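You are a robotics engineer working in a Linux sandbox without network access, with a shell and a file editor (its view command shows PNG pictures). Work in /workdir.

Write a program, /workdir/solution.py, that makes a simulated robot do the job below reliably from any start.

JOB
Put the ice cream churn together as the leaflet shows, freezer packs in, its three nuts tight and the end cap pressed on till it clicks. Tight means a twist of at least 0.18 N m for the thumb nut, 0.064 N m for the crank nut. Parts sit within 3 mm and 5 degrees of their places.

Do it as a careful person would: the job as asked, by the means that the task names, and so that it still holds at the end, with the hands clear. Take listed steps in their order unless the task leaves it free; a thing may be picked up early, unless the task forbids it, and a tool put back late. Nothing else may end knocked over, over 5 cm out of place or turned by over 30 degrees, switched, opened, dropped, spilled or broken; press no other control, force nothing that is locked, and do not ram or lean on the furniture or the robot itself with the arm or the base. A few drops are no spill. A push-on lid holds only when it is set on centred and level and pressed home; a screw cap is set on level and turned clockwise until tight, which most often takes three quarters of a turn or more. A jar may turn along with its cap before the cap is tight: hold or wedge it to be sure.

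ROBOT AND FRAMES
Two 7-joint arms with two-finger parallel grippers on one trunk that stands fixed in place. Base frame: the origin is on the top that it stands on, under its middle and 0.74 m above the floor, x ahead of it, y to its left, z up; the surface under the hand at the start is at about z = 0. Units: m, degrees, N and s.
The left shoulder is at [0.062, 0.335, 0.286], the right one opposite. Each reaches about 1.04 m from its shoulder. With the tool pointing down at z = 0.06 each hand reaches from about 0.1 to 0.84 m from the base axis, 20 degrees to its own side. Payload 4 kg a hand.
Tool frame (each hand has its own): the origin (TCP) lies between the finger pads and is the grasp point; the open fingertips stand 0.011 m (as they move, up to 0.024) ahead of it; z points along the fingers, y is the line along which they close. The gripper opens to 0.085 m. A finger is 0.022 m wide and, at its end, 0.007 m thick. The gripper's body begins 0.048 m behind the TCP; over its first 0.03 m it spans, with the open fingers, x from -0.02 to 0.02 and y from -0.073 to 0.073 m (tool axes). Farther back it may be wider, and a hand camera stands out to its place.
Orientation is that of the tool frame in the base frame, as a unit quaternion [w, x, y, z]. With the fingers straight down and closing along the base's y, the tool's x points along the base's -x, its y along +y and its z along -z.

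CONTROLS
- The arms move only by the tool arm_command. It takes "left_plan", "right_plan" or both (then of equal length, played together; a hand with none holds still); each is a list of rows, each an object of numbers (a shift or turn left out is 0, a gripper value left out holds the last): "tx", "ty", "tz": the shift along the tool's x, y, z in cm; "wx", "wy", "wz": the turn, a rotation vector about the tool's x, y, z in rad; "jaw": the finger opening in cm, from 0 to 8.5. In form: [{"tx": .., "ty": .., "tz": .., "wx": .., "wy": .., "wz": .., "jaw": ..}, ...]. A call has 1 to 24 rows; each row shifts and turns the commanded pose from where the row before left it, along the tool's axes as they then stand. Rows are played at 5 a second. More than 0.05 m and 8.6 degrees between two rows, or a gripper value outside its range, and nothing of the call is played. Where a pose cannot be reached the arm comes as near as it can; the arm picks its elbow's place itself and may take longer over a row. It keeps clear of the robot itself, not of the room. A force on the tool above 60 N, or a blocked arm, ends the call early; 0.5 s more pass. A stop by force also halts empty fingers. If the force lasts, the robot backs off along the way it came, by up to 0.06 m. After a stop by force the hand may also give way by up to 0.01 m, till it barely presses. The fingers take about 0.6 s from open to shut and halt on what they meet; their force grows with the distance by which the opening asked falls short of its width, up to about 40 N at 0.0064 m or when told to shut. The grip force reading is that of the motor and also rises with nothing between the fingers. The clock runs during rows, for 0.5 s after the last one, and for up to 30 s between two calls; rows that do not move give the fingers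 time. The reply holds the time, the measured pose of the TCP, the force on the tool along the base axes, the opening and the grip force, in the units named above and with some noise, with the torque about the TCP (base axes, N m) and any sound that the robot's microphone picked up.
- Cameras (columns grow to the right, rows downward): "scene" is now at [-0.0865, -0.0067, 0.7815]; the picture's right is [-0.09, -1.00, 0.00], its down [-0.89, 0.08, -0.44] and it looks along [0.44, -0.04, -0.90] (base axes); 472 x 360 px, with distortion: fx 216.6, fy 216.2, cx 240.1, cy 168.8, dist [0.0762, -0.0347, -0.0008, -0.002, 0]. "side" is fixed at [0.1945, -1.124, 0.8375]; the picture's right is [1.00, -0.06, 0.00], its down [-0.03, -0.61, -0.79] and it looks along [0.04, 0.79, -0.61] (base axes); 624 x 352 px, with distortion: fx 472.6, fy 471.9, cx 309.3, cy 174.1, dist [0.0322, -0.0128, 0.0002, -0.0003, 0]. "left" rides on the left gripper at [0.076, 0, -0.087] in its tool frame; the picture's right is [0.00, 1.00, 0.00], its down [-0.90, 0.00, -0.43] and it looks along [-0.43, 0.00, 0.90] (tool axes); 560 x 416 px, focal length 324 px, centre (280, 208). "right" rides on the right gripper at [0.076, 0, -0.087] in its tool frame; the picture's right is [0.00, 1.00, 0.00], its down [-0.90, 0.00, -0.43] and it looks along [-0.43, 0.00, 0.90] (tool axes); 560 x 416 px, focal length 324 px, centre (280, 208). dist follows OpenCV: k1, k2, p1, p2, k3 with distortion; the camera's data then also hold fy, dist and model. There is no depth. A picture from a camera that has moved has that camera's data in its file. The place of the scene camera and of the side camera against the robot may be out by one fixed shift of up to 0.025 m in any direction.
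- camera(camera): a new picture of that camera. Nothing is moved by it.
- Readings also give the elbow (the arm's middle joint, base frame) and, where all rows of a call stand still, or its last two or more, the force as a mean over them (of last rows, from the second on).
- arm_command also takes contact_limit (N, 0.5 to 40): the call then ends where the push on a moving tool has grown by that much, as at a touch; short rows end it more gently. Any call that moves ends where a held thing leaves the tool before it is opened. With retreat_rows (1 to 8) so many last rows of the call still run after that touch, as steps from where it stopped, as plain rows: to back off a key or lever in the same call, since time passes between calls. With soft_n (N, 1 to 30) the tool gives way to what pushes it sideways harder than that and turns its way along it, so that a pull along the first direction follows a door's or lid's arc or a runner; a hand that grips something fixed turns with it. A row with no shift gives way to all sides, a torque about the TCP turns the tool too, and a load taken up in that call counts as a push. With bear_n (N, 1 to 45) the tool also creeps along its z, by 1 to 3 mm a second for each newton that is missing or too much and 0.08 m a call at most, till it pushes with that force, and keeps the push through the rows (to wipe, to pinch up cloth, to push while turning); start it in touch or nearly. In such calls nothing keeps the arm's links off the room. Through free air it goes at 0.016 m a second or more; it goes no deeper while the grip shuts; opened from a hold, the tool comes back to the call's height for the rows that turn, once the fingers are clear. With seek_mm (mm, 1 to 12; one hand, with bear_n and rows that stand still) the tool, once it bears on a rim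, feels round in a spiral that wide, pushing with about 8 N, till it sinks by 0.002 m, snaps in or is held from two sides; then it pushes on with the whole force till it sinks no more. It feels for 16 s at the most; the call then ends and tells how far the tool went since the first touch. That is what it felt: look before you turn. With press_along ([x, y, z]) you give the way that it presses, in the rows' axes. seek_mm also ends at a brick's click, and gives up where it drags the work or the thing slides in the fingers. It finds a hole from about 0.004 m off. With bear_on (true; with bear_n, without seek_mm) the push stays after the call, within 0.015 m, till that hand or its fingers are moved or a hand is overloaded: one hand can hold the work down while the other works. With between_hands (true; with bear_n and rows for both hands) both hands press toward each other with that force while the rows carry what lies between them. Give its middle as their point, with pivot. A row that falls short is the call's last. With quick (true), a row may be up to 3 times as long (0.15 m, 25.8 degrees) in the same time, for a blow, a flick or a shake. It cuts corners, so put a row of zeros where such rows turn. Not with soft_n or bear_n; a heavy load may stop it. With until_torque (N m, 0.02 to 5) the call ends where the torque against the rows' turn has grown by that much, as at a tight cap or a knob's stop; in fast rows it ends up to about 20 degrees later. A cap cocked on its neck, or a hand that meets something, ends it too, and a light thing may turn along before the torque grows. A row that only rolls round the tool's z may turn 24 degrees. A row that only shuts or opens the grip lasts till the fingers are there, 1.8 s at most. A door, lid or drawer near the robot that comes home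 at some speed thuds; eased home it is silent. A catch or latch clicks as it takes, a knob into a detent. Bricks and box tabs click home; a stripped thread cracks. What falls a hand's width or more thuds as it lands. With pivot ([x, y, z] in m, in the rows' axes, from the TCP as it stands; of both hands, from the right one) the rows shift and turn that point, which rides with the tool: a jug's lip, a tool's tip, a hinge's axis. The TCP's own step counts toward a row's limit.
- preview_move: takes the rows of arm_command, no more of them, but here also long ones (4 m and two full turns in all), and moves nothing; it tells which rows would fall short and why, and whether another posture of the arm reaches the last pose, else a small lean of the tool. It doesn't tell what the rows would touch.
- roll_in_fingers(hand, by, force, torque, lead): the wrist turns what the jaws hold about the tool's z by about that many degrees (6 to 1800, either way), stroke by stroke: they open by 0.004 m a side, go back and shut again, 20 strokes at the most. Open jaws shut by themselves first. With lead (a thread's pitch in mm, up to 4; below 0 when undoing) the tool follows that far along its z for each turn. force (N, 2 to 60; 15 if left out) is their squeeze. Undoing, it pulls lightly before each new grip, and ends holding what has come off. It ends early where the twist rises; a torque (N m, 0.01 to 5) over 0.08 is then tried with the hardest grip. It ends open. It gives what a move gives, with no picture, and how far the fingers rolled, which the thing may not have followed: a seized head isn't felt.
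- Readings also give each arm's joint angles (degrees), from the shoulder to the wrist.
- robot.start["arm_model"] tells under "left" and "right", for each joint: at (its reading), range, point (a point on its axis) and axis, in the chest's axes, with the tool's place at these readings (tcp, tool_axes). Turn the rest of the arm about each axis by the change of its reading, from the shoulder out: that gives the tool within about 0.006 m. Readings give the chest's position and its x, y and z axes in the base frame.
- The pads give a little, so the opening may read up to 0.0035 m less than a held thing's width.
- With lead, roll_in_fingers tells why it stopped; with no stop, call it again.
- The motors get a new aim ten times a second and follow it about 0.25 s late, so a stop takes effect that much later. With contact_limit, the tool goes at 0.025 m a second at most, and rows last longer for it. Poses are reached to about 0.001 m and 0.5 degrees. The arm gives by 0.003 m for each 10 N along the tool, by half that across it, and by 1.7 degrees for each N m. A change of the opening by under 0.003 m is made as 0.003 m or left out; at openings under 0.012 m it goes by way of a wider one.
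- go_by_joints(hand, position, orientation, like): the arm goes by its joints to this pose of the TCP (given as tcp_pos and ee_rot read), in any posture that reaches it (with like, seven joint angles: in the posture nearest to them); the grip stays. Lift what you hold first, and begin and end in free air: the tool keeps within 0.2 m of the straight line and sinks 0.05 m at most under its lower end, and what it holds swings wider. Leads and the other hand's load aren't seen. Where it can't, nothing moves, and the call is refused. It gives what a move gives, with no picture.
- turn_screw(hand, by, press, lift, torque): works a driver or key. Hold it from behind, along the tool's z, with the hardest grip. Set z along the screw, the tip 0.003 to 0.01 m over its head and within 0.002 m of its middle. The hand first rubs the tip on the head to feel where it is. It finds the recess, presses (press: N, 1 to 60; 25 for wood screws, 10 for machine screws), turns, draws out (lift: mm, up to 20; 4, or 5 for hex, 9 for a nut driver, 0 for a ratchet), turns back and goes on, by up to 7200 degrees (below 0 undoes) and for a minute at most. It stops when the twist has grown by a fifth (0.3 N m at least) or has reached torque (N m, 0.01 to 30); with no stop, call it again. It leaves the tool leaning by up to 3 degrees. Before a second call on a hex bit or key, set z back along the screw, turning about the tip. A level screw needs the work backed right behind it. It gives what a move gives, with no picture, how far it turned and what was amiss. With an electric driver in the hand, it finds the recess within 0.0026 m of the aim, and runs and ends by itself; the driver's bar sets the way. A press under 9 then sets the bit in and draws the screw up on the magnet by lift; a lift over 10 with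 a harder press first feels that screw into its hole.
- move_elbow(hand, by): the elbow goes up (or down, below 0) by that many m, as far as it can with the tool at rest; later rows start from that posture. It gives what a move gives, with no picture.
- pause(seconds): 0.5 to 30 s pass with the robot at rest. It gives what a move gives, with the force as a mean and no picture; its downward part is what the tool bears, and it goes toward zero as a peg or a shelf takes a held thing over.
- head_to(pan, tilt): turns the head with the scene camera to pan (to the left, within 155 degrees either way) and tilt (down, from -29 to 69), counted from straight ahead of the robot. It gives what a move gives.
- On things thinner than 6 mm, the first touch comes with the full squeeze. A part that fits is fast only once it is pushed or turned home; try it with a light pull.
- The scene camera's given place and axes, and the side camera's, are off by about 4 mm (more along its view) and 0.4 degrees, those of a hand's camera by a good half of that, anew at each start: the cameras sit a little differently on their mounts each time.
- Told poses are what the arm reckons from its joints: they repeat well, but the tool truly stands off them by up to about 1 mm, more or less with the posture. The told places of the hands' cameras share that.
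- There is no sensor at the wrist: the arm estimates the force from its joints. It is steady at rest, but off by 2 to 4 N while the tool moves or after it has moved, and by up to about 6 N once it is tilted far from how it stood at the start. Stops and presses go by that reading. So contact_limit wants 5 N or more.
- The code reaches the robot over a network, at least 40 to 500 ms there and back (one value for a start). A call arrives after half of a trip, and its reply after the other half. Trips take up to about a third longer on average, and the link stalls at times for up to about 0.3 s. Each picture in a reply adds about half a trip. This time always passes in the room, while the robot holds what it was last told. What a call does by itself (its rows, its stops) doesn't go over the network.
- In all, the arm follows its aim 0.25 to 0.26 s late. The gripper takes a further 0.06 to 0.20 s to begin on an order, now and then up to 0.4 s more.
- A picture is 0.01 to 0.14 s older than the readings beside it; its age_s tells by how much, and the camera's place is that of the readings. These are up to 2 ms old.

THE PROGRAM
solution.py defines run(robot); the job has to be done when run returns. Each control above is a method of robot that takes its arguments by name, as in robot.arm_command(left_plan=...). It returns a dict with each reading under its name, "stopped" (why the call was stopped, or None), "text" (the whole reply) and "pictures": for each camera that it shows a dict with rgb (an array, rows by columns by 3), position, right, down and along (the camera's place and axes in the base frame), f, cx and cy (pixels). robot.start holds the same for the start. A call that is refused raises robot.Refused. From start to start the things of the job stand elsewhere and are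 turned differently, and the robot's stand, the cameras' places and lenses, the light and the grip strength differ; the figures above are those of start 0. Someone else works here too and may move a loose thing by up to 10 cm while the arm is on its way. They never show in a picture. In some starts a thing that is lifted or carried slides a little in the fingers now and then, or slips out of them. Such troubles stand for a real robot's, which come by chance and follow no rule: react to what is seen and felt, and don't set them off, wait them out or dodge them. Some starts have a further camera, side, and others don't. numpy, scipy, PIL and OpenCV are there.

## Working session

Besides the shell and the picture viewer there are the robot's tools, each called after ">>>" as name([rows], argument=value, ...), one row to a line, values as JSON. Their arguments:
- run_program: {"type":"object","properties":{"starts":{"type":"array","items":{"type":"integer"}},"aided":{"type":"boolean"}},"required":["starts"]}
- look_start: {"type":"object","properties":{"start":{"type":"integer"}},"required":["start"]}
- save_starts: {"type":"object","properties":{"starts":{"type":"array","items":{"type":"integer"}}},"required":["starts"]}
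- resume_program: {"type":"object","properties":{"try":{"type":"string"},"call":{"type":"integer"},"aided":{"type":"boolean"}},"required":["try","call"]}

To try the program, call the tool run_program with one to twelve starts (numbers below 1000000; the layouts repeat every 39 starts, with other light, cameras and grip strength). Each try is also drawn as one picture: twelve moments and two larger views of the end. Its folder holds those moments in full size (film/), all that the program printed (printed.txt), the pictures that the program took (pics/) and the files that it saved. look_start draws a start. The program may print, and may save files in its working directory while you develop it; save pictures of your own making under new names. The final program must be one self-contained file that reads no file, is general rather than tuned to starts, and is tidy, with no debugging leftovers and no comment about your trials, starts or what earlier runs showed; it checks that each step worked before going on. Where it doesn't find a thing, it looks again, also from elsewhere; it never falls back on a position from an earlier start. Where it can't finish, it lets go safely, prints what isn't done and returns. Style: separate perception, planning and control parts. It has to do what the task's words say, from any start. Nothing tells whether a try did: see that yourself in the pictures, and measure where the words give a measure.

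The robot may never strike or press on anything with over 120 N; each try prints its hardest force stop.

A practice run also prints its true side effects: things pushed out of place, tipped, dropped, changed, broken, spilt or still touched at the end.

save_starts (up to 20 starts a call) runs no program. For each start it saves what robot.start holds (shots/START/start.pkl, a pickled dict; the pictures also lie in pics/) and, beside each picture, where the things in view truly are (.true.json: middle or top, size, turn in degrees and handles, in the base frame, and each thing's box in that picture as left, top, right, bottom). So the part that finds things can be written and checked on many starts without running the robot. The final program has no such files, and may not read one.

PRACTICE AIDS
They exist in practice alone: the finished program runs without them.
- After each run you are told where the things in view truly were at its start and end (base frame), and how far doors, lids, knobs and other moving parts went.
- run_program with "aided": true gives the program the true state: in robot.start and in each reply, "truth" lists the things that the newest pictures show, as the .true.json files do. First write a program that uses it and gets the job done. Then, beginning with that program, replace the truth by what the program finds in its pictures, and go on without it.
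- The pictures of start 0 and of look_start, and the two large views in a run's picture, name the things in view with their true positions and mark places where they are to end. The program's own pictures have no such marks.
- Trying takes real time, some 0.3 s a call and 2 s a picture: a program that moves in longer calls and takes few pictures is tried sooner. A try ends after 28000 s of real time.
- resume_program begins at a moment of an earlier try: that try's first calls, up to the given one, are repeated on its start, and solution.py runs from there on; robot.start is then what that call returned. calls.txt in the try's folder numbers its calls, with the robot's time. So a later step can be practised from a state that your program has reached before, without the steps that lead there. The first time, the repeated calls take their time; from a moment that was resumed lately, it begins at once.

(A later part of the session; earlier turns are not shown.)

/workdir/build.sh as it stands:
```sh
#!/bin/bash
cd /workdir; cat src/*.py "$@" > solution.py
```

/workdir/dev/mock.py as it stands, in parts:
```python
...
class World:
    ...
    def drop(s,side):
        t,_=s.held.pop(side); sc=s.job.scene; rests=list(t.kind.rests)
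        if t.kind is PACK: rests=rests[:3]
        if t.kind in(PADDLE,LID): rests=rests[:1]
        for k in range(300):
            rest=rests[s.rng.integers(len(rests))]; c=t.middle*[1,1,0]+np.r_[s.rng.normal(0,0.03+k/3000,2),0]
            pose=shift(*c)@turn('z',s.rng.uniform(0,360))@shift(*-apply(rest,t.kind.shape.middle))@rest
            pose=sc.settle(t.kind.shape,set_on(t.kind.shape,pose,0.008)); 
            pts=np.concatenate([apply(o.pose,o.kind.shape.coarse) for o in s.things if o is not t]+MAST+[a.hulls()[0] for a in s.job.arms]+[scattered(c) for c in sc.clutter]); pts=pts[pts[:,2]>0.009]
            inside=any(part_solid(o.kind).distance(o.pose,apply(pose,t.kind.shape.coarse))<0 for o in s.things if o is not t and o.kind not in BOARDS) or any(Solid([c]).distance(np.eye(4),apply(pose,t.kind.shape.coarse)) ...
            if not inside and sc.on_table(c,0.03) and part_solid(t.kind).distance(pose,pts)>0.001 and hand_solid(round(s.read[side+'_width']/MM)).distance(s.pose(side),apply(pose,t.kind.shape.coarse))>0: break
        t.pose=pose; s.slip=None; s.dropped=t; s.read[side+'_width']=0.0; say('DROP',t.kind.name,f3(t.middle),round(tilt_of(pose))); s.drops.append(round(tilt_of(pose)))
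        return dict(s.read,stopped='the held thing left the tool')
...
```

```bash
cd /workdir; for i in $(seq 50); do pgrep -f "mock.py -p1" >/dev/null || break; sleep 10; done; cat tmp/ma.txt tmp/mb.txt | cut -c1-300
```

```text
0 shaft ok ['DROP shaft [496 169  -3] 150', 'DROP push [ 0 60  0]', 'DROP push [42 42  0]', 'DROP push [19  5  0]', 'DROP push [19  5  0]'] [] ['the shaft could not be stood up'] relays 1 slow 4
2 shaft FAIL the shaft cannot be gripped where it lies ['DROP shaft [439 135 -25] 135'] [] [] relays 0 slow 27
2 thumb nut ok ['DROP thumb nut [236 317  15] 180'] [] [] relays 3 slow 3
2 end cap ok ['DROP end cap [ 261 -211   15] 180'] [] [] relays 2 slow 16
4 crank nut ok ['DROP crank nut [ 234 -449   17] 180'] [] [] relays 3 slow 2
6 shaft FAIL the shaft cannot be gripped where it lies ['DROP shaft [434  38 -33] 135'] [] [] relays 0 slow 27
6 freezer pack ok ['DROP freezer pack [340 197  63] 0'] ['HIT row left freezer pack -6'] [] relays 1 slow 2
8 thumb nut ok ['DROP thumb nut [289 351  21] 90'] [] [] relays 3 slow 2
10 shaft ok ['DROP shaft [464  81  -2] 155', 'DROP push [10 17  0]', 'DROP push [30 52  0]', 'DROP push [10 17  0]', 'DROP push [10 17  0]', 'DROP push [10 17  0]', 'DROP push [17 10  0]'] [] ['the shaft could not be stood up'] relays 1 slow 16
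10 freezer pack ok ['DROP freezer pack [425 117  63] 0'] ['HIT row right freezer pack -4'] [] relays 1 slow 2
12 shaft ok ['DROP shaft [454 367  -2] 154', 'DROP push [-16  58   0]'] [] [] relays 0 slow 21
fails 2 of 7 runs; cpu [146, 287, 113, 231, 137, 151, 158]
1 freezer pack ok ['DROP freezer pack [325 393  34] 90'] [] [] relays 3 slow 2
1 thumb nut ok ['DROP thumb nut [254 430  15] 180'] [] [] relays 3 slow 2
5 shaft FAIL the shaft cannot be gripped where it lies ['DROP shaft [479 347  -2] 154'] [] [] relays 0 slow 24
5 freezer pack ok ['DROP freezer pack [149 268  55] 0'] ['HIT row right freezer pack -6'] [] relays 2 slow 4
7 shaft FAIL the shaft cannot be gripped where it lies ['DROP shaft [431 307  -2] 154'] [] [] relays 0 slow 30
9 freezer pack ok ['DROP freezer pack [317  67  15] 87', 'DROP push [ 58 -16   0]'] [] [] relays 3 slow 5
fails 2 of 7 runs; cpu [113, 126, 247, 237, 120, 194, 151]
```

```bash
cd /workdir; sed -i 's/        if t.kind is PACK: rests=rests\[:3\]/        if t.kind is PACK: rests=rests[:3]\n        if t.kind is SHAFT: rests=rests[-1:]/' dev/mock.py; ./build.sh dev/trace.py; rm -rf tmp/src_030; cp -r src tmp/src_030; python -m pyflakes solution.py 2>&1 | head -5
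```

```text
python3.13: No module named pyflakes
```

>>> run_program(starts=[117,122,127,124,132,135,136,141,126,130,139,150])

```text
start 117: the program ran to its end; ended at 1512 s after 499 calls; force stops 0; side effects: none; picture: runs/030_start117/film.png
truly, at the start (base frame, m): churn tub middle [0.268, -0.034, 0.084], turned 13.0 degrees; cream can middle [0.406, 0.334, 0.067], turned -37.0 degrees; dasher shaft middle [0.462, 0.15, 0.101], turned -90.0 degrees; paddle middle [0.25, -0.304, 0.022], turned -46.0 degrees; paddle middle [0.35, -0.306, 0.022], turned -46.0 degrees; paddle middle [0.479, -0.32, 0.022], turned 144.0 degrees; can lid middle [0.096, 0.175, 0.011], turned -76.0 degrees; freezer pack middle [0.22, 0.15, 0.063], turned -90.0 degrees; freezer pack middle [0.393, 0.223, 0.063], turned 39.0 degrees; freezer pack middle [0.314, 0.192, 0.063], turned -105.0 degrees; freezer pack middle [0.482, 0.071, 0.055], turned 110.0 degrees; bridge middle [0.353, -0.211, 0.022], turned -1.0 degrees; bushing middle [0.233, -0.378, 0.017], turned -91.0 degrees; crank middle [0.327, -0.393, 0.04], turned -1.0 degrees; crank grip middle [0.435, -0.425, 0.031], turned 34.0 degrees; thumb nut middle [0.183, 0.318, 0.011], turned 58.0 degrees
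truly, at the end (base frame, m): churn tub middle [0.269, -0.035, 0.084], turned 12.0 degrees; cream can middle [0.268, -0.036, 0.071], turned -101.0 degrees; dasher shaft middle [0.268, -0.036, 0.107], turned -153.0 degrees; paddle middle [0.268, -0.036, 0.049], turned -63.0 degrees; paddle middle [0.268, -0.036, 0.105], turned 29.0 degrees; paddle middle [0.268, -0.035, 0.077], turned -152.0 degrees; can lid middle [0.268, -0.035, 0.135], turned -115.0 degrees; freezer pack middle [0.235, -0.088, 0.067], turned -33.0 degrees; freezer pack middle [0.216, -0.001, 0.067], turned 57.0 degrees; freezer pack middle [0.302, 0.018, 0.067], turned -33.0 degrees; freezer pack middle [0.321, -0.069, 0.067], turned 57.0 degrees; bridge middle [0.268, -0.035, 0.153], turned 12.0 degrees; bushing middle [0.268, -0.035, 0.158], turned -47.0 degrees; crank middle [0.298, -0.02, 0.198], turned 27.0 degrees; crank grip middle [0.329, -0.004, 0.197], turned 121.0 degrees; thumb nut middle [0.37, -0.013, 0.164], turned 27.0 degrees
0 troubles

start 122: the program ran to its end; ended at 1623 s after 554 calls; force stops 0; side effects: none; picture: runs/030_start122/film.png
truly, at the start (base frame, m): churn tub middle [0.28, 0.158, 0.084], turned -93.0 degrees; cream can middle [0.452, 0.465, 0.067], turned 164.0 degrees; dasher shaft middle [0.462, 0.35, 0.101], turned -90.0 degrees; paddle middle [0.181, -0.16, 0.021], turned -106.0 degrees; paddle middle [0.315, -0.101, 0.022], turned -135.0 degrees; paddle middle [0.487, -0.132, 0.022], turned -118.0 degrees; can lid middle [0.06, 0.506, 0.011], turned -99.0 degrees; freezer pack middle [0.147, 0.279, 0.011], turned -19.0 degrees; freezer pack middle [0.482, 0.275, 0.055], turned -87.0 degrees; freezer pack middle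 [0.34, 0.35, 0.063], turned -90.0 degrees; freezer pack middle [0.409, 0.27, 0.055], turned -97.0 degrees; bridge middle [0.34, -0.015, 0.022], turned 0.0 degrees; bushing middle [0.361, -0.288, 0.012], turned -125.0 degrees; crank middle [0.319, -0.197, 0.04], turned 0.0 degrees; crank grip middle [0.44, -0.225, 0.031], turned 149.0 degrees; thumb nut middle [0.225, 0.55, 0.015], turned -90.0 degrees
truly, at the end (base frame, m): churn tub middle [0.28, 0.158, 0.084], turned -93.0 degrees; cream can middle [0.279, 0.159, 0.071], turned 70.0 degrees; dasher shaft middle [0.28, 0.158, 0.107], turned -153.0 degrees; paddle middle [0.28, 0.158, 0.105], turned -67.0 degrees; paddle middle [0.28, 0.159, 0.049], turned -156.0 degrees; paddle middle [0.28, 0.159, 0.077], turned -67.0 degrees; can lid middle [0.28, 0.158, 0.135], turned -145.0 degrees; freezer pack middle [0.326, 0.198, 0.067], turned 132.0 degrees; freezer pack middle [0.233, 0.117, 0.067], turned -48.0 degrees; freezer pack middle [0.321, 0.112, 0.067], turned -138.0 degrees; freezer pack middle [0.238, 0.204, 0.067], turned -138.0 degrees; bridge middle [0.28, 0.158, 0.153], turned 87.0 degrees; bushing middle [0.28, 0.158, 0.158], turned 27.0 degrees; crank middle [0.296, 0.127, 0.198], turned -63.0 degrees; crank grip middle [0.312, 0.097, 0.197], turned 157.0 degrees; thumb nut middle [0.274, 0.054, 0.164], turned 162.0 degrees
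0 troubles

start 127: the program ran to its end; ended at 1591 s after 503 calls; force stops 0; side effects: none; picture: runs/030_start127/film.png
truly, at the start (base frame, m): churn tub middle [0.27, -0.136, 0.084], turned -87.0 degrees; cream can middle [0.461, 0.235, 0.067], turned -4.0 degrees; dasher shaft middle [0.462, 0.05, 0.101], turned -90.0 degrees; paddle middle [0.194, -0.419, 0.021], turned -154.0 degrees; paddle middle [0.35, -0.417, 0.022], turned -44.0 degrees; paddle middle [0.47, -0.463, 0.022], turned -29.0 degrees; can lid middle [0.048, 0.126, 0.011], turned -75.0 degrees; freezer pack middle [0.22, 0.05, 0.063], turned -90.0 degrees; freezer pack middle [0.387, 0.115, 0.063], turned -39.0 degrees; freezer pack middle [0.463, -0.072, 0.027], turned 101.0 degrees; freezer pack middle [0.323, 0.169, 0.063], turned 108.0 degrees; bridge middle [0.348, -0.322, 0.022], turned 1.0 degrees; bushing middle [0.421, -0.547, 0.017], turned 76.0 degrees; crank middle [0.374, -0.546, 0.04], turned 98.0 degrees; crank grip middle [0.318, -0.53, 0.031], turned 106.0 degrees; thumb nut middle [0.225, 0.25, 0.015], turned -90.0 degrees
truly, at the end (base frame, m): churn tub middle [0.27, -0.137, 0.084], turned -86.0 degrees; cream can middle [0.269, -0.138, 0.071], turned 43.0 degrees; dasher shaft middle [0.269, -0.138, 0.107], turned -122.0 degrees; paddle middle [0.269, -0.137, 0.105], turned -30.0 degrees; paddle middle [0.269, -0.138, 0.077], turned -29.0 degrees; paddle middle [0.269, -0.138, 0.049], turned 61.0 degrees; can lid middle [0.27, -0.137, 0.135], turned -115.0 degrees; freezer pack middle [0.316, -0.178, 0.067], turned -130.0 degrees; freezer pack middle [0.223, -0.096, 0.067], turned 49.0 degrees; freezer pack middle [0.311,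 -0.091, 0.067], turned 138.0 degrees; freezer pack middle [0.229, -0.184, 0.067], turned 139.0 degrees; bridge middle [0.27, -0.137, 0.153], turned 93.0 degrees; bushing middle [0.27, -0.137, 0.158], turned 157.0 degrees; crank middle [0.288, -0.108, 0.198], turned 58.0 degrees; crank grip middle [0.306, -0.079, 0.197], turned 104.0 degrees; thumb nut middle [0.277, -0.241, 0.164], turned -50.0 degrees
0 troubles

start 124: the program ran to its end; ended at 1839 s after 858 calls; force stops 0; side effects: none; picture: runs/030_start124/film.png
truly, at the start (base frame, m): churn tub middle [0.289, 0.11, 0.084], turned -90.0 degrees; cream can middle [0.415, 0.5, 0.067], turned 94.0 degrees; dasher shaft middle [0.462, 0.3, 0.101], turned -90.0 degrees; paddle middle [0.193, -0.154, 0.022], turned -40.0 degrees; paddle middle [0.349, -0.148, 0.022], turned -157.0 degrees; paddle middle [0.445, -0.312, 0.022], turned -27.0 degrees; can lid middle [0.043, 0.443, 0.011], turned 93.0 degrees; freezer pack middle [0.22, 0.3, 0.063], turned -90.0 degrees; freezer pack middle [0.428, 0.225, 0.055], turned 147.0 degrees; freezer pack middle [0.409, 0.387, 0.063], turned 141.0 degrees; freezer pack middle [0.4, 0.3, 0.063], turned -90.0 degrees; bridge middle [0.34, -0.065, 0.022], turned 0.0 degrees; bushing middle [0.225, -0.235, 0.017], turned -90.0 degrees; crank middle [0.481, -0.202, 0.04], turned -115.0 degrees; crank grip middle [0.341, -0.348, 0.011], turned 178.0 degrees; thumb nut middle [0.225, 0.5, 0.015], turned -90.0 degrees
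truly, at the end (base frame, m): churn tub middle [0.289, 0.11, 0.084], turned -90.0 degrees; cream can middle [0.288, 0.11, 0.071], turned 21.0 degrees; dasher shaft middle [0.288, 0.109, 0.107], turned -133.0 degrees; paddle middle [0.288, 0.109, 0.077], turned 49.0 degrees; paddle middle [0.288, 0.11, 0.049], turned -133.0 degrees; paddle middle [0.288, 0.109, 0.105], turned 47.0 degrees; can lid middle [0.288, 0.109, 0.135], turned 79.0 degrees; freezer pack middle [0.246, 0.066, 0.067], turned -45.0 degrees; freezer pack middle [0.333, 0.065, 0.067], turned 45.0 degrees; freezer pack middle [0.245, 0.154, 0.067], turned 45.0 degrees; freezer pack middle [0.332, 0.153, 0.067], turned -45.0 degrees; bridge middle [0.289, 0.109, 0.153], turned 90.0 degrees; bushing middle [0.288, 0.109, 0.158], turned -54.0 degrees; crank middle [0.314, 0.085, 0.198], turned -43.0 degrees; crank grip middle [0.297, 0.045, 0.125], turned 165.0 degrees; thumb nut middle [0.289, 0.214, 0.164], turned 172.0 degrees
Stopped, because the crank nut is nowhere to be seen. Not fitted: crank nut, end cap.
11 troubles

start 132: the program ran to its end; ended at 1785 s after 592 calls; force stops 0; side effects: none; picture: runs/030_start132/film.png
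truly, at the start (base frame, m): churn tub middle [0.244, 0.166, 0.084], turned 177.0 degrees; cream can middle [0.399, 0.491, 0.067], turned 178.0 degrees; dasher shaft middle [0.412, 0.35, 0.101], turned -90.0 degrees; paddle middle [0.19, -0.11, 0.022], turned -45.0 degrees; paddle middle [0.29, -0.11, 0.022], turned -45.0 degrees; paddle middle [0.453, -0.107, 0.02], turned 101.0 degrees; can lid middle [0.171, 0.453, 0.019], turned -86.0 degrees; freezer pack middle [0.17, 0.35, 0.063], turned -90.0 degrees; freezer pack middle [0.414, 0.231, 0.027], turned 80.0 degrees; freezer pack middle [0.261, 0.506, 0.063], turned 173.0 degrees; freezer pack middle [0.299, 0.45, 0.063], turned 93.0 degrees; bridge middle [0.29, -0.015, 0.022], turned 0.0 degrees; bushing middle [0.175, -0.185, 0.017], turned -90.0 degrees; crank middle [0.324, -0.236, 0.04], turned 90.0 degrees; crank grip middle [0.261, -0.241, 0.031], turned 62.0 degrees; thumb nut middle [0.073, 0.418, 0.007], turned 8.0 degrees
truly, at the end (base frame, m): churn tub middle [0.244, 0.167, 0.084], turned 178.0 degrees; cream can middle [0.243, 0.167, 0.071], turned 39.0 degrees; dasher shaft middle [0.243, 0.167, 0.107], turned -143.0 degrees; paddle middle [0.243, 0.167, 0.077], turned -56.0 degrees; paddle middle [0.243, 0.167, 0.049], turned -57.0 degrees; can lid middle [0.244, 0.167, 0.135], turned -133.0 degrees; freezer pack middle [0.29, 0.209, 0.067], turned 133.0 degrees; freezer pack middle [0.202, 0.212, 0.067], turned 42.0 degrees; freezer pack middle [0.286, 0.122, 0.067], turned 42.0 degrees; freezer pack middle [0.198, 0.125, 0.067], turned -48.0 degrees; bridge middle [0.243, 0.167, 0.153], turned -2.0 degrees; bushing middle [0.243, 0.168, 0.158], turned -42.0 degrees; crank middle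 [0.27, 0.189, 0.198], turned 38.0 degrees; crank grip middle [0.297, 0.211, 0.197], turned -136.0 degrees; thumb nut middle [0.348, 0.163, 0.164], turned -62.0 degrees; thumb nut middle [0.14, 0.172, 0.164], turned 171.0 degrees
3 troubles

start 135: the program ran to its end; ended at 1703 s after 555 calls; force stops 0; side effects: none; picture: runs/030_start135/film.png
truly, at the start (base frame, m): churn tub middle [0.294, -0.123, 0.084], turned -172.0 degrees; cream can middle [0.453, 0.233, 0.067], turned 17.0 degrees; dasher shaft middle [0.43, 0.051, 0.101], turned -92.0 degrees; paddle middle [0.196, -0.381, 0.022], turned -4.0 degrees; paddle middle [0.302, -0.386, 0.022], turned 178.0 degrees; paddle middle [0.463, -0.413, 0.022], turned 107.0 degrees; can lid middle [0.267, 0.164, 0.019], turned 176.0 degrees; freezer pack middle [0.188, 0.06, 0.063], turned -92.0 degrees; freezer pack middle [0.383, 0.114, 0.063], turned -34.0 degrees; freezer pack middle [0.308, 0.055, 0.063], turned -92.0 degrees; freezer pack middle [0.315, 0.258, 0.063], turned -180.0 degrees; bridge middle [0.325, -0.278, 0.022], turned 0.0 degrees; bushing middle [0.209, -0.447, 0.017], turned -90.0 degrees; crank middle [0.302, -0.46, 0.04], turned 0.0 degrees; crank grip middle [0.416, -0.5, 0.031], turned 177.0 degrees; thumb nut middle [0.086, 0.233, 0.007], turned 18.0 degrees
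truly, at the end (base frame, m): churn tub middle [0.294, -0.124, 0.084], turned -173.0 degrees; cream can middle [0.293, -0.125, 0.071], turned 5.0 degrees; dasher shaft middle [0.293, -0.124, 0.107], turned -113.0 degrees; paddle middle [0.293, -0.124, 0.105], turned 62.0 degrees; paddle middle [0.293, -0.125, 0.077], turned 154.0 degrees; paddle middle [0.293, -0.125, 0.049], turned 155.0 degrees; can lid middle [0.293, -0.124, 0.135], turned 153.0 degrees; freezer pack middle [0.332, -0.075, 0.067], turned -37.0 degrees; freezer pack middle [0.255, -0.172, 0.067], turned -38.0 degrees; freezer pack middle [0.343, -0.162, 0.067], turned -129.0 degrees; freezer pack middle [0.244, -0.086, 0.067], turned -128.0 degrees; bridge middle [0.293, -0.123, 0.153], turned 7.0 degrees; bushing middle [0.293, -0.124, 0.158], turned -140.0 degrees; crank middle [0.307, -0.092, 0.198], turned 67.0 degrees; crank grip middle [0.32, -0.061, 0.197], turned -106.0 degrees; thumb nut middle [0.397, -0.112, 0.164], turned -9.0 degrees
2 troubles

start 136: the program ran to its end; ended at 793 s after 339 calls; force stops 0; side effects: ch nut1 is still touched; picture: runs/030_start136/film.png
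truly, at the start (base frame, m): churn tub middle [0.314, 0.271, 0.084], turned -4.0 degrees; cream can middle [0.412, 0.639, 0.067], turned -133.0 degrees; dasher shaft middle [0.469, 0.453, 0.101], turned -89.0 degrees; paddle middle [0.187, -0.026, 0.022], turned 135.0 degrees; paddle middle [0.315, 0.017, 0.022], turned -44.0 degrees; paddle middle [0.415, 0.019, 0.022], turned -44.0 degrees; can lid middle [0.038, 0.498, 0.011], turned 57.0 degrees; freezer pack middle [0.227, 0.451, 0.063], turned -89.0 degrees; freezer pack middle [0.431, 0.533, 0.063], turned -131.0 degrees; freezer pack middle [0.347, 0.452, 0.063], turned -89.0 degrees; freezer pack middle [0.334, 0.527, 0.063], turned -128.0 degrees; bridge middle [0.314, 0.112, 0.022], turned 1.0 degrees; bushing middle [0.261, -0.122, 0.017], turned -29.0 degrees; crank middle [0.368, -0.067, 0.04], turned 176.0 degrees; crank grip middle [0.499, -0.096, 0.011], turned -84.0 degrees; thumb nut middle [0.23, 0.651, 0.015], turned -89.0 degrees
truly, at the end (base frame, m): churn tub middle [0.315, 0.271, 0.084], turned -3.0 degrees; cream can middle [0.316, 0.271, 0.071], turned 149.0 degrees; dasher shaft middle [0.316, 0.271, 0.107], turned -153.0 degrees; paddle middle [0.316, 0.271, 0.105], turned -153.0 degrees; paddle middle [0.316, 0.271, 0.077], turned 27.0 degrees; paddle middle [0.316, 0.271, 0.049], turned 29.0 degrees; can lid middle [0.316, 0.271, 0.135], turned 38.0 degrees; freezer pack middle [0.356, 0.225, 0.067], turned -138.0 degrees; freezer pack middle [0.269, 0.23, 0.067], turned 130.0 degrees; freezer pack middle [0.362, 0.312, 0.067], turned -48.0 degrees; freezer pack middle [0.274, 0.317, 0.067], turned 41.0 degrees; bridge middle [0.316, 0.271, 0.153], turned -4.0 degrees;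 bushing middle [0.261, -0.122, 0.017], turned -29.0 degrees; crank middle [0.368, -0.067, 0.04], turned 176.0 degrees; crank grip middle [0.499, -0.096, 0.011], turned -84.0 degrees; thumb nut middle [0.419, 0.265, 0.164], turned -178.0 degrees
Stopped, because there is no room for the thumb nut. Not fitted: thumb nut, bushing, crank, crank grip, crank nut, end cap.
The hands are not clear, because there is no room for the thumb nut.
12 troubles

start 141: the program ran to its end; ended at 1402 s after 494 calls; force stops 0; side effects: none; picture: runs/030_start141/film.png
truly, at the start (base frame, m): churn tub middle [0.338, 0.258, 0.084], turned -176.0 degrees; cream can middle [0.457, 0.559, 0.067], turned -71.0 degrees; dasher shaft middle [0.447, 0.45, 0.101], turned -87.0 degrees; paddle middle [0.197, -0.01, 0.022], turned 35.0 degrees; paddle middle [0.34, -0.01, 0.022], turned -45.0 degrees; paddle middle [0.46, -0.017, 0.022], turned -111.0 degrees; can lid middle [0.259, 0.549, 0.019], turned -87.0 degrees; freezer pack middle [0.206, 0.435, 0.063], turned -87.0 degrees; freezer pack middle [0.349, 0.537, 0.063], turned -37.0 degrees; freezer pack middle [0.325, 0.443, 0.063], turned -87.0 degrees; freezer pack middle [0.385, 0.446, 0.063], turned -87.0 degrees; bridge middle [0.34, 0.085, 0.022], turned 0.0 degrees; bushing middle [0.173, -0.144, 0.012], turned -98.0 degrees; crank middle [0.264, -0.134, 0.04], turned 98.0 degrees; crank grip middle [0.409, -0.143, 0.031], turned -140.0 degrees; thumb nut middle [0.199, 0.635, 0.015], turned -87.0 degrees
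truly, at the end (base frame, m): churn tub middle [0.338, 0.258, 0.084], turned -176.0 degrees; cream can middle [0.337, 0.259, 0.071], turned -115.0 degrees; dasher shaft middle [0.337, 0.259, 0.107], turned -151.0 degrees; paddle middle [0.337, 0.259, 0.105], turned 117.0 degrees; paddle middle [0.337, 0.259, 0.077], turned -64.0 degrees; paddle middle [0.337, 0.259, 0.049], turned -63.0 degrees; can lid middle [0.338, 0.258, 0.135], turned -156.0 degrees; freezer pack middle [0.385, 0.218, 0.067], turned -131.0 degrees; freezer pack middle [0.291, 0.299, 0.067], turned -131.0 degrees; freezer pack middle [0.297, 0.211, 0.067], turned 139.0 degrees; freezer pack middle [0.379, 0.305, 0.067], turned -41.0 degrees; bridge middle [0.337, 0.259, 0.153], turned 4.0 degrees; bushing middle [0.338, 0.258, 0.158], turned 34.0 degrees; crank middle [0.354, 0.228, 0.198], turned -61.0 degrees; crank grip middle [0.372, 0.198, 0.197], turned -90.0 degrees; thumb nut middle [0.234, 0.251, 0.164], turned -93.0 degrees
2 troubles

start 126: the program ran to its end; ended at 1663 s after 587 calls; force stops 0; side effects: none; picture: runs/030_start126/film.png
truly, at the start (base frame, m): churn tub middle [0.247, -0.052, 0.084], turned 174.0 degrees; cream can middle [0.426, 0.33, 0.067], turned -55.0 degrees; dasher shaft middle [0.462, 0.15, 0.101], turned -90.0 degrees; paddle middle [0.24, -0.31, 0.022], turned -45.0 degrees; paddle middle [0.34, -0.31, 0.022], turned -45.0 degrees; paddle middle [0.465, -0.323, 0.022], turned -25.0 degrees; can lid middle [0.088, 0.211, 0.011], turned 160.0 degrees; freezer pack middle [0.22, 0.15, 0.063], turned -90.0 degrees; freezer pack middle [0.28, 0.15, 0.063], turned -90.0 degrees; freezer pack middle [0.314, 0.236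, 0.063], turned -88.0 degrees; freezer pack middle [0.472, 0.028, 0.011], turned -2.0 degrees; bridge middle [0.34, -0.215, 0.022], turned 0.0 degrees; bushing middle [0.182, -0.487, 0.014], turned 154.0 degrees; crank middle [0.319, -0.397, 0.04], turned 0.0 degrees; crank grip middle [0.339, -0.463, 0.031], turned -161.0 degrees; thumb nut middle [0.225, 0.35, 0.015], turned -90.0 degrees
truly, at the end (base frame, m): churn tub middle [0.248, -0.052, 0.084], turned 175.0 degrees; cream can middle [0.247, -0.053, 0.071], turned -120.0 degrees; dasher shaft middle [0.247, -0.053, 0.107], turned -158.0 degrees; paddle middle [0.247, -0.053, 0.049], turned -64.0 degrees; paddle middle [0.247, -0.053, 0.105], turned 26.0 degrees; paddle middle [0.247, -0.053, 0.077], turned 26.0 degrees; can lid middle [0.247, -0.053, 0.135], turned 128.0 degrees; freezer pack middle [0.2, -0.093, 0.067], turned 130.0 degrees; freezer pack middle [0.288, -0.101, 0.067], turned -140.0 degrees; freezer pack middle [0.296, -0.013, 0.067], turned -50.0 degrees; freezer pack middle [0.208, -0.005, 0.067], turned -140.0 degrees; bridge middle [0.247, -0.053, 0.153], turned -5.0 degrees; bushing middle [0.247, -0.054, 0.158], turned 146.0 degrees; crank middle [0.279, -0.041, 0.198], turned 21.0 degrees; crank grip middle [0.311, -0.028, 0.197], turned -67.0 degrees; thumb nut middle [0.144, -0.043, 0.164], turned -101.0 degrees
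4 troubles

start 130: the program ran to its end; ended at 1685 s after 554 calls; force stops 0; side effects: none; picture: runs/030_start130/film.png
truly, at the start (base frame, m): churn tub middle [0.268, -0.044, 0.084], turned -163.0 degrees; cream can middle [0.394, 0.302, 0.067], turned 19.0 degrees; dasher shaft middle [0.462, 0.15, 0.101], turned -90.0 degrees; paddle middle [0.227, -0.325, 0.022], turned -45.0 degrees; paddle middle [0.327, -0.325, 0.022], turned -45.0 degrees; paddle middle [0.466, -0.362, 0.022], turned 92.0 degrees; can lid middle [0.271, 0.247, 0.019], turned 8.0 degrees; freezer pack middle [0.22, 0.15, 0.063], turned -90.0 degrees; freezer pack middle [0.28, 0.15, 0.063], turned -90.0 degrees; freezer pack middle [0.477, 0.026, 0.027], turned -86.0 degrees; freezer pack middle [0.414, 0.206, 0.063], turned 11.0 degrees; bridge middle [0.327, -0.23, 0.022], turned 0.0 degrees; bushing middle [0.212, -0.4, 0.017], turned -90.0 degrees; crank middle [0.306, -0.412, 0.04], turned 0.0 degrees; crank grip middle [0.353, -0.459, 0.031], turned 133.0 degrees; thumb nut middle [0.172, 0.346, 0.007], turned -125.0 degrees
truly, at the end (base frame, m): churn tub middle [0.268, -0.045, 0.084], turned -163.0 degrees; cream can middle [0.267, -0.044, 0.071], turned -40.0 degrees; dasher shaft middle [0.267, -0.045, 0.107], turned -164.0 degrees; paddle middle [0.267, -0.044, 0.049], turned -74.0 degrees; paddle middle [0.267, -0.045, 0.105], turned 14.0 degrees; paddle middle [0.267, -0.045, 0.077], turned -166.0 degrees; can lid middle [0.267, -0.045, 0.135], turned -4.0 degrees; freezer pack middle [0.238, -0.1, 0.067], turned 152.0 degrees; freezer pack middle [0.322, -0.075, 0.067], turned -119.0 degrees; freezer pack middle [0.213, -0.016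, 0.067], turned -118.0 degrees; freezer pack middle [0.297, 0.01, 0.067], turned -28.0 degrees; bridge middle [0.267, -0.045, 0.153], turned 17.0 degrees; bushing middle [0.267, -0.046, 0.158], turned -72.0 degrees; crank middle [0.277, -0.079, 0.198], turned -74.0 degrees; crank grip middle [0.286, -0.112, 0.197], turned -65.0 degrees; thumb nut middle [0.367, -0.015, 0.164], turned 116.0 degrees
1 troubles

start 139: the program ran to its end; ended at 1736 s after 603 calls; force stops 0; side effects: none; picture: runs/030_start139/film.png
truly, at the start (base frame, m): churn tub middle [0.272, -0.037, 0.084], turned -91.0 degrees; cream can middle [0.454, 0.253, 0.067], turned 70.0 degrees; dasher shaft middle [0.462, 0.15, 0.101], turned -90.0 degrees; paddle middle [0.209, -0.36, 0.022], turned 70.0 degrees; paddle middle [0.425, -0.481, 0.02], turned -87.0 degrees; paddle middle [0.381, -0.295, 0.022], turned -157.0 degrees; can lid middle [0.243, 0.262, 0.019], turned 19.0 degrees; freezer pack middle [0.163, 0.162, 0.059], turned 8.0 degrees; freezer pack middle [0.28, 0.15, 0.063], turned -90.0 degrees; freezer pack middle [0.409, 0.031, 0.011], turned 170.0 degrees; freezer pack middle [0.369, 0.235, 0.063], turned 88.0 degrees; bridge middle [0.29, -0.243, 0.022], turned 16.0 degrees; bushing middle [0.43, -0.399, 0.017], turned -176.0 degrees; crank middle [0.319, -0.424, 0.04], turned 16.0 degrees; crank grip middle [0.492, -0.431, 0.031], turned -176.0 degrees; thumb nut middle [0.028, 0.205, 0.007], turned 96.0 degrees
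truly, at the end (base frame, m): churn tub middle [0.273, -0.036, 0.084], turned -91.0 degrees; cream can middle [0.272, -0.036, 0.071], turned 69.0 degrees; dasher shaft middle [0.272, -0.036, 0.107], turned -120.0 degrees; paddle middle [0.272, -0.036, 0.105], turned 65.0 degrees; paddle middle [0.272, -0.036, 0.077], turned 65.0 degrees; paddle middle [0.272, -0.036, 0.049], turned -116.0 degrees; can lid middle [0.273, -0.036, 0.135], turned 4.0 degrees; freezer pack middle [0.316, -0.081, 0.067], turned 45.0 degrees; freezer pack middle [0.229, 0.008, 0.067], turned -134.0 degrees; freezer pack middle [0.317, 0.008, 0.067], turned -45.0 degrees; freezer pack middle [0.228, -0.08, 0.067], turned 135.0 degrees; bridge middle [0.273, -0.036, 0.153], turned -90.0 degrees; bushing middle [0.272, -0.036, 0.158], turned -118.0 degrees; crank middle [0.303, -0.053, 0.198], turned -30.0 degrees; crank grip middle [0.333, -0.07, 0.197], turned -116.0 degrees; thumb nut middle [0.274, 0.068, 0.164], turned 23.0 degrees
2 troubles

start 150: the program ran to its end; ended at 1450 s after 489 calls; force stops 0; side effects: none; picture: runs/030_start150/film.png
truly, at the start (base frame, m): churn tub middle [0.292, 0.155, 0.084], turned -93.0 degrees; cream can middle [0.371, 0.455, 0.067], turned -178.0 degrees; dasher shaft middle [0.462, 0.35, 0.101], turned -90.0 degrees; paddle middle [0.24, -0.11, 0.022], turned -45.0 degrees; paddle middle [0.34, -0.11, 0.022], turned -45.0 degrees; paddle middle [0.484, -0.124, 0.022], turned 67.0 degrees; can lid middle [0.245, 0.454, 0.019], turned -154.0 degrees; freezer pack middle [0.22, 0.35, 0.063], turned -90.0 degrees; freezer pack middle [0.427, 0.336, 0.063], turned -91.0 degrees; freezer pack middle [0.439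, 0.552, 0.063], turned -14.0 degrees; freezer pack middle [0.479, 0.263, 0.055], turned 116.0 degrees; bridge middle [0.34, -0.015, 0.022], turned 0.0 degrees; bushing middle [0.224, -0.247, 0.017], turned 47.0 degrees; crank middle [0.319, -0.197, 0.04], turned 0.0 degrees; crank grip middle [0.396, -0.258, 0.031], turned -79.0 degrees; thumb nut middle [0.046, 0.415, 0.007], turned 178.0 degrees
truly, at the end (base frame, m): churn tub middle [0.293, 0.155, 0.084], turned -93.0 degrees; cream can middle [0.292, 0.155, 0.071], turned 117.0 degrees; dasher shaft middle [0.292, 0.155, 0.107], turned -144.0 degrees; paddle middle [0.292, 0.155, 0.077], turned -49.0 degrees; paddle middle [0.292, 0.155, 0.049], turned -49.0 degrees; paddle middle [0.292, 0.155, 0.105], turned 41.0 degrees; can lid middle [0.293, 0.154, 0.135], turned -127.0 degrees; freezer pack middle [0.246, 0.113, 0.067], turned 132.0 degrees; freezer pack middle [0.34, 0.196, 0.067], turned -48.0 degrees; freezer pack middle [0.251, 0.2, 0.067], turned -138.0 degrees; freezer pack middle [0.334, 0.108, 0.067], turned 42.0 degrees; bridge middle [0.293, 0.155, 0.153], turned -93.0 degrees; bushing middle [0.293, 0.154, 0.158], turned 86.0 degrees; crank middle [0.312, 0.126, 0.198], turned -54.0 degrees; crank grip middle [0.333, 0.098, 0.197], turned -11.0 degrees; thumb nut middle [0.298, 0.258, 0.164], turned 92.0 degrees
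0 troubles
```

```bash
cd /workdir; ls; wc -l src/*.py; for r in runs/030_*; do echo "-- $r"; awk '/^== step/{st=$3" "$4} /TROUBLE|REFUSED/{print st": "substr($0,1,200)}' $r/log.txt; done
```

```text
build.sh
dev
log.txt
pics
runs
shots
solution.py
src
start0
tmp
    18 src/00_head.py
   231 src/10_geometry.py
    58 src/20_shapes.py
   211 src/25_parts.py
   194 src/30_fit.py
    43 src/35_mount.py
   242 src/40_find.py
   266 src/45_scene.py
    74 src/50_kinematics.py
   191 src/55_space.py
   495 src/60_grasp.py
   183 src/70_arm.py
   282 src/75_worker.py
   380 src/80_job.py
  2868 total
-- runs/030_start117
-- runs/030_start122
-- runs/030_start124
6 lid:   TROUBLE 140 v29 the left hand missed its grip
17 crank:   TROUBLE 445 v79 the right hand missed its grip
17 crank:   TROUBLE 453 v79 the right hand missed its grip
17 crank:   TROUBLE 461 v79 the right hand missed its grip
17 crank:   TROUBLE 462 v79 the crank nut slipped out of the fingers
17 crank:   TROUBLE 536 v111 the crank nut is nowhere to be seen
17 crank:   TROUBLE 600 v139 the crank nut is nowhere to be seen
17 crank:   TROUBLE 664 v167 the crank nut is nowhere to be seen
17 crank:   TROUBLE 728 v195 the crank nut is nowhere to be seen
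17 crank:   TROUBLE 792 v223 the crank nut is nowhere to be seen
17 crank:   TROUBLE 856 v251 the crank nut is nowhere to be seen
-- runs/030_start126
4 paddle:   TROUBLE 95 v22 the right hand missed its grip
8 freezer:   TROUBLE 197 v38 the freezer pack slipped out of the fingers
10 freezer:   TROUBLE 255 v49 the freezer pack slipped out of the fingers
14 bushing:   REFUSED go_by_joints it found no way there; nothing moved
14 bushing:   TROUBLE 433 v82 the right arm refused a move: it found no way there; nothing moved
-- runs/030_start127
-- runs/030_start130
10 freezer:   REFUSED go_by_joints it found no way there; nothing moved
10 freezer:   TROUBLE 217 v40 the right arm refused a move: it found no way there; nothing moved
-- runs/030_start132
10 freezer:   REFUSED go_by_joints it found no way there; nothing moved
10 freezer:   TROUBLE 250 v45 the right arm refused a move: it found no way there; nothing moved
13 thumb:   TROUBLE 351 v62 the left hand missed its grip
18 end:   REFUSED go_by_joints it found no way there; nothing moved
18 end:   TROUBLE 541 v96 the left arm refused a move: it found no way there; nothing moved
-- runs/030_start135
6 lid:   TROUBLE 140 v29 the lid slipped out of the fingers
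15 crank:   TROUBLE 390 v75 the crank slipped out of the fingers
-- runs/030_start136
12 thumb:   TROUBLE 280 v51 the thumb nut has fallen off
13 thumb:   TROUBLE 339 v65 the thumb nut sits askew in the hand
13 thumb:   TROUBLE 339 v65 there is no room for the thumb nut
13 thumb:   TROUBLE 339 v65 there is no room for the thumb nut
13 thumb:   TROUBLE 339 v65 there is no room for the thumb nut
13 thumb:   TROUBLE 339 v65 there is no room for the thumb nut
13 thumb:   TROUBLE 339 v65 there is no room for the thumb nut
13 thumb:   TROUBLE 339 v65 there is no room for the thumb nut
13 thumb:   TROUBLE 339 v65 there is no room for the thumb nut
13 thumb:   TROUBLE 339 v65 there is no room for the thumb nut
13 thumb:   TROUBLE 339 v65 there is no room for the thumb nut
13 thumb:   TROUBLE 339 v65 there is no room for the thumb nut
-- runs/030_start139
10 freezer:   TROUBLE 237 v43 the freezer pack slipped out of the fingers
12 thumb:   TROUBLE 360 v63 the left hand missed its grip
-- runs/030_start141
3 paddle:   TROUBLE 80 v20 the left hand missed its grip
14 bushing:   REFUSED go_by_joints it found no way there; nothing moved
14 bushing:   TROUBLE 340 v67 the left arm refused a move: it found no way there; nothing moved
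-- runs/030_start150
```

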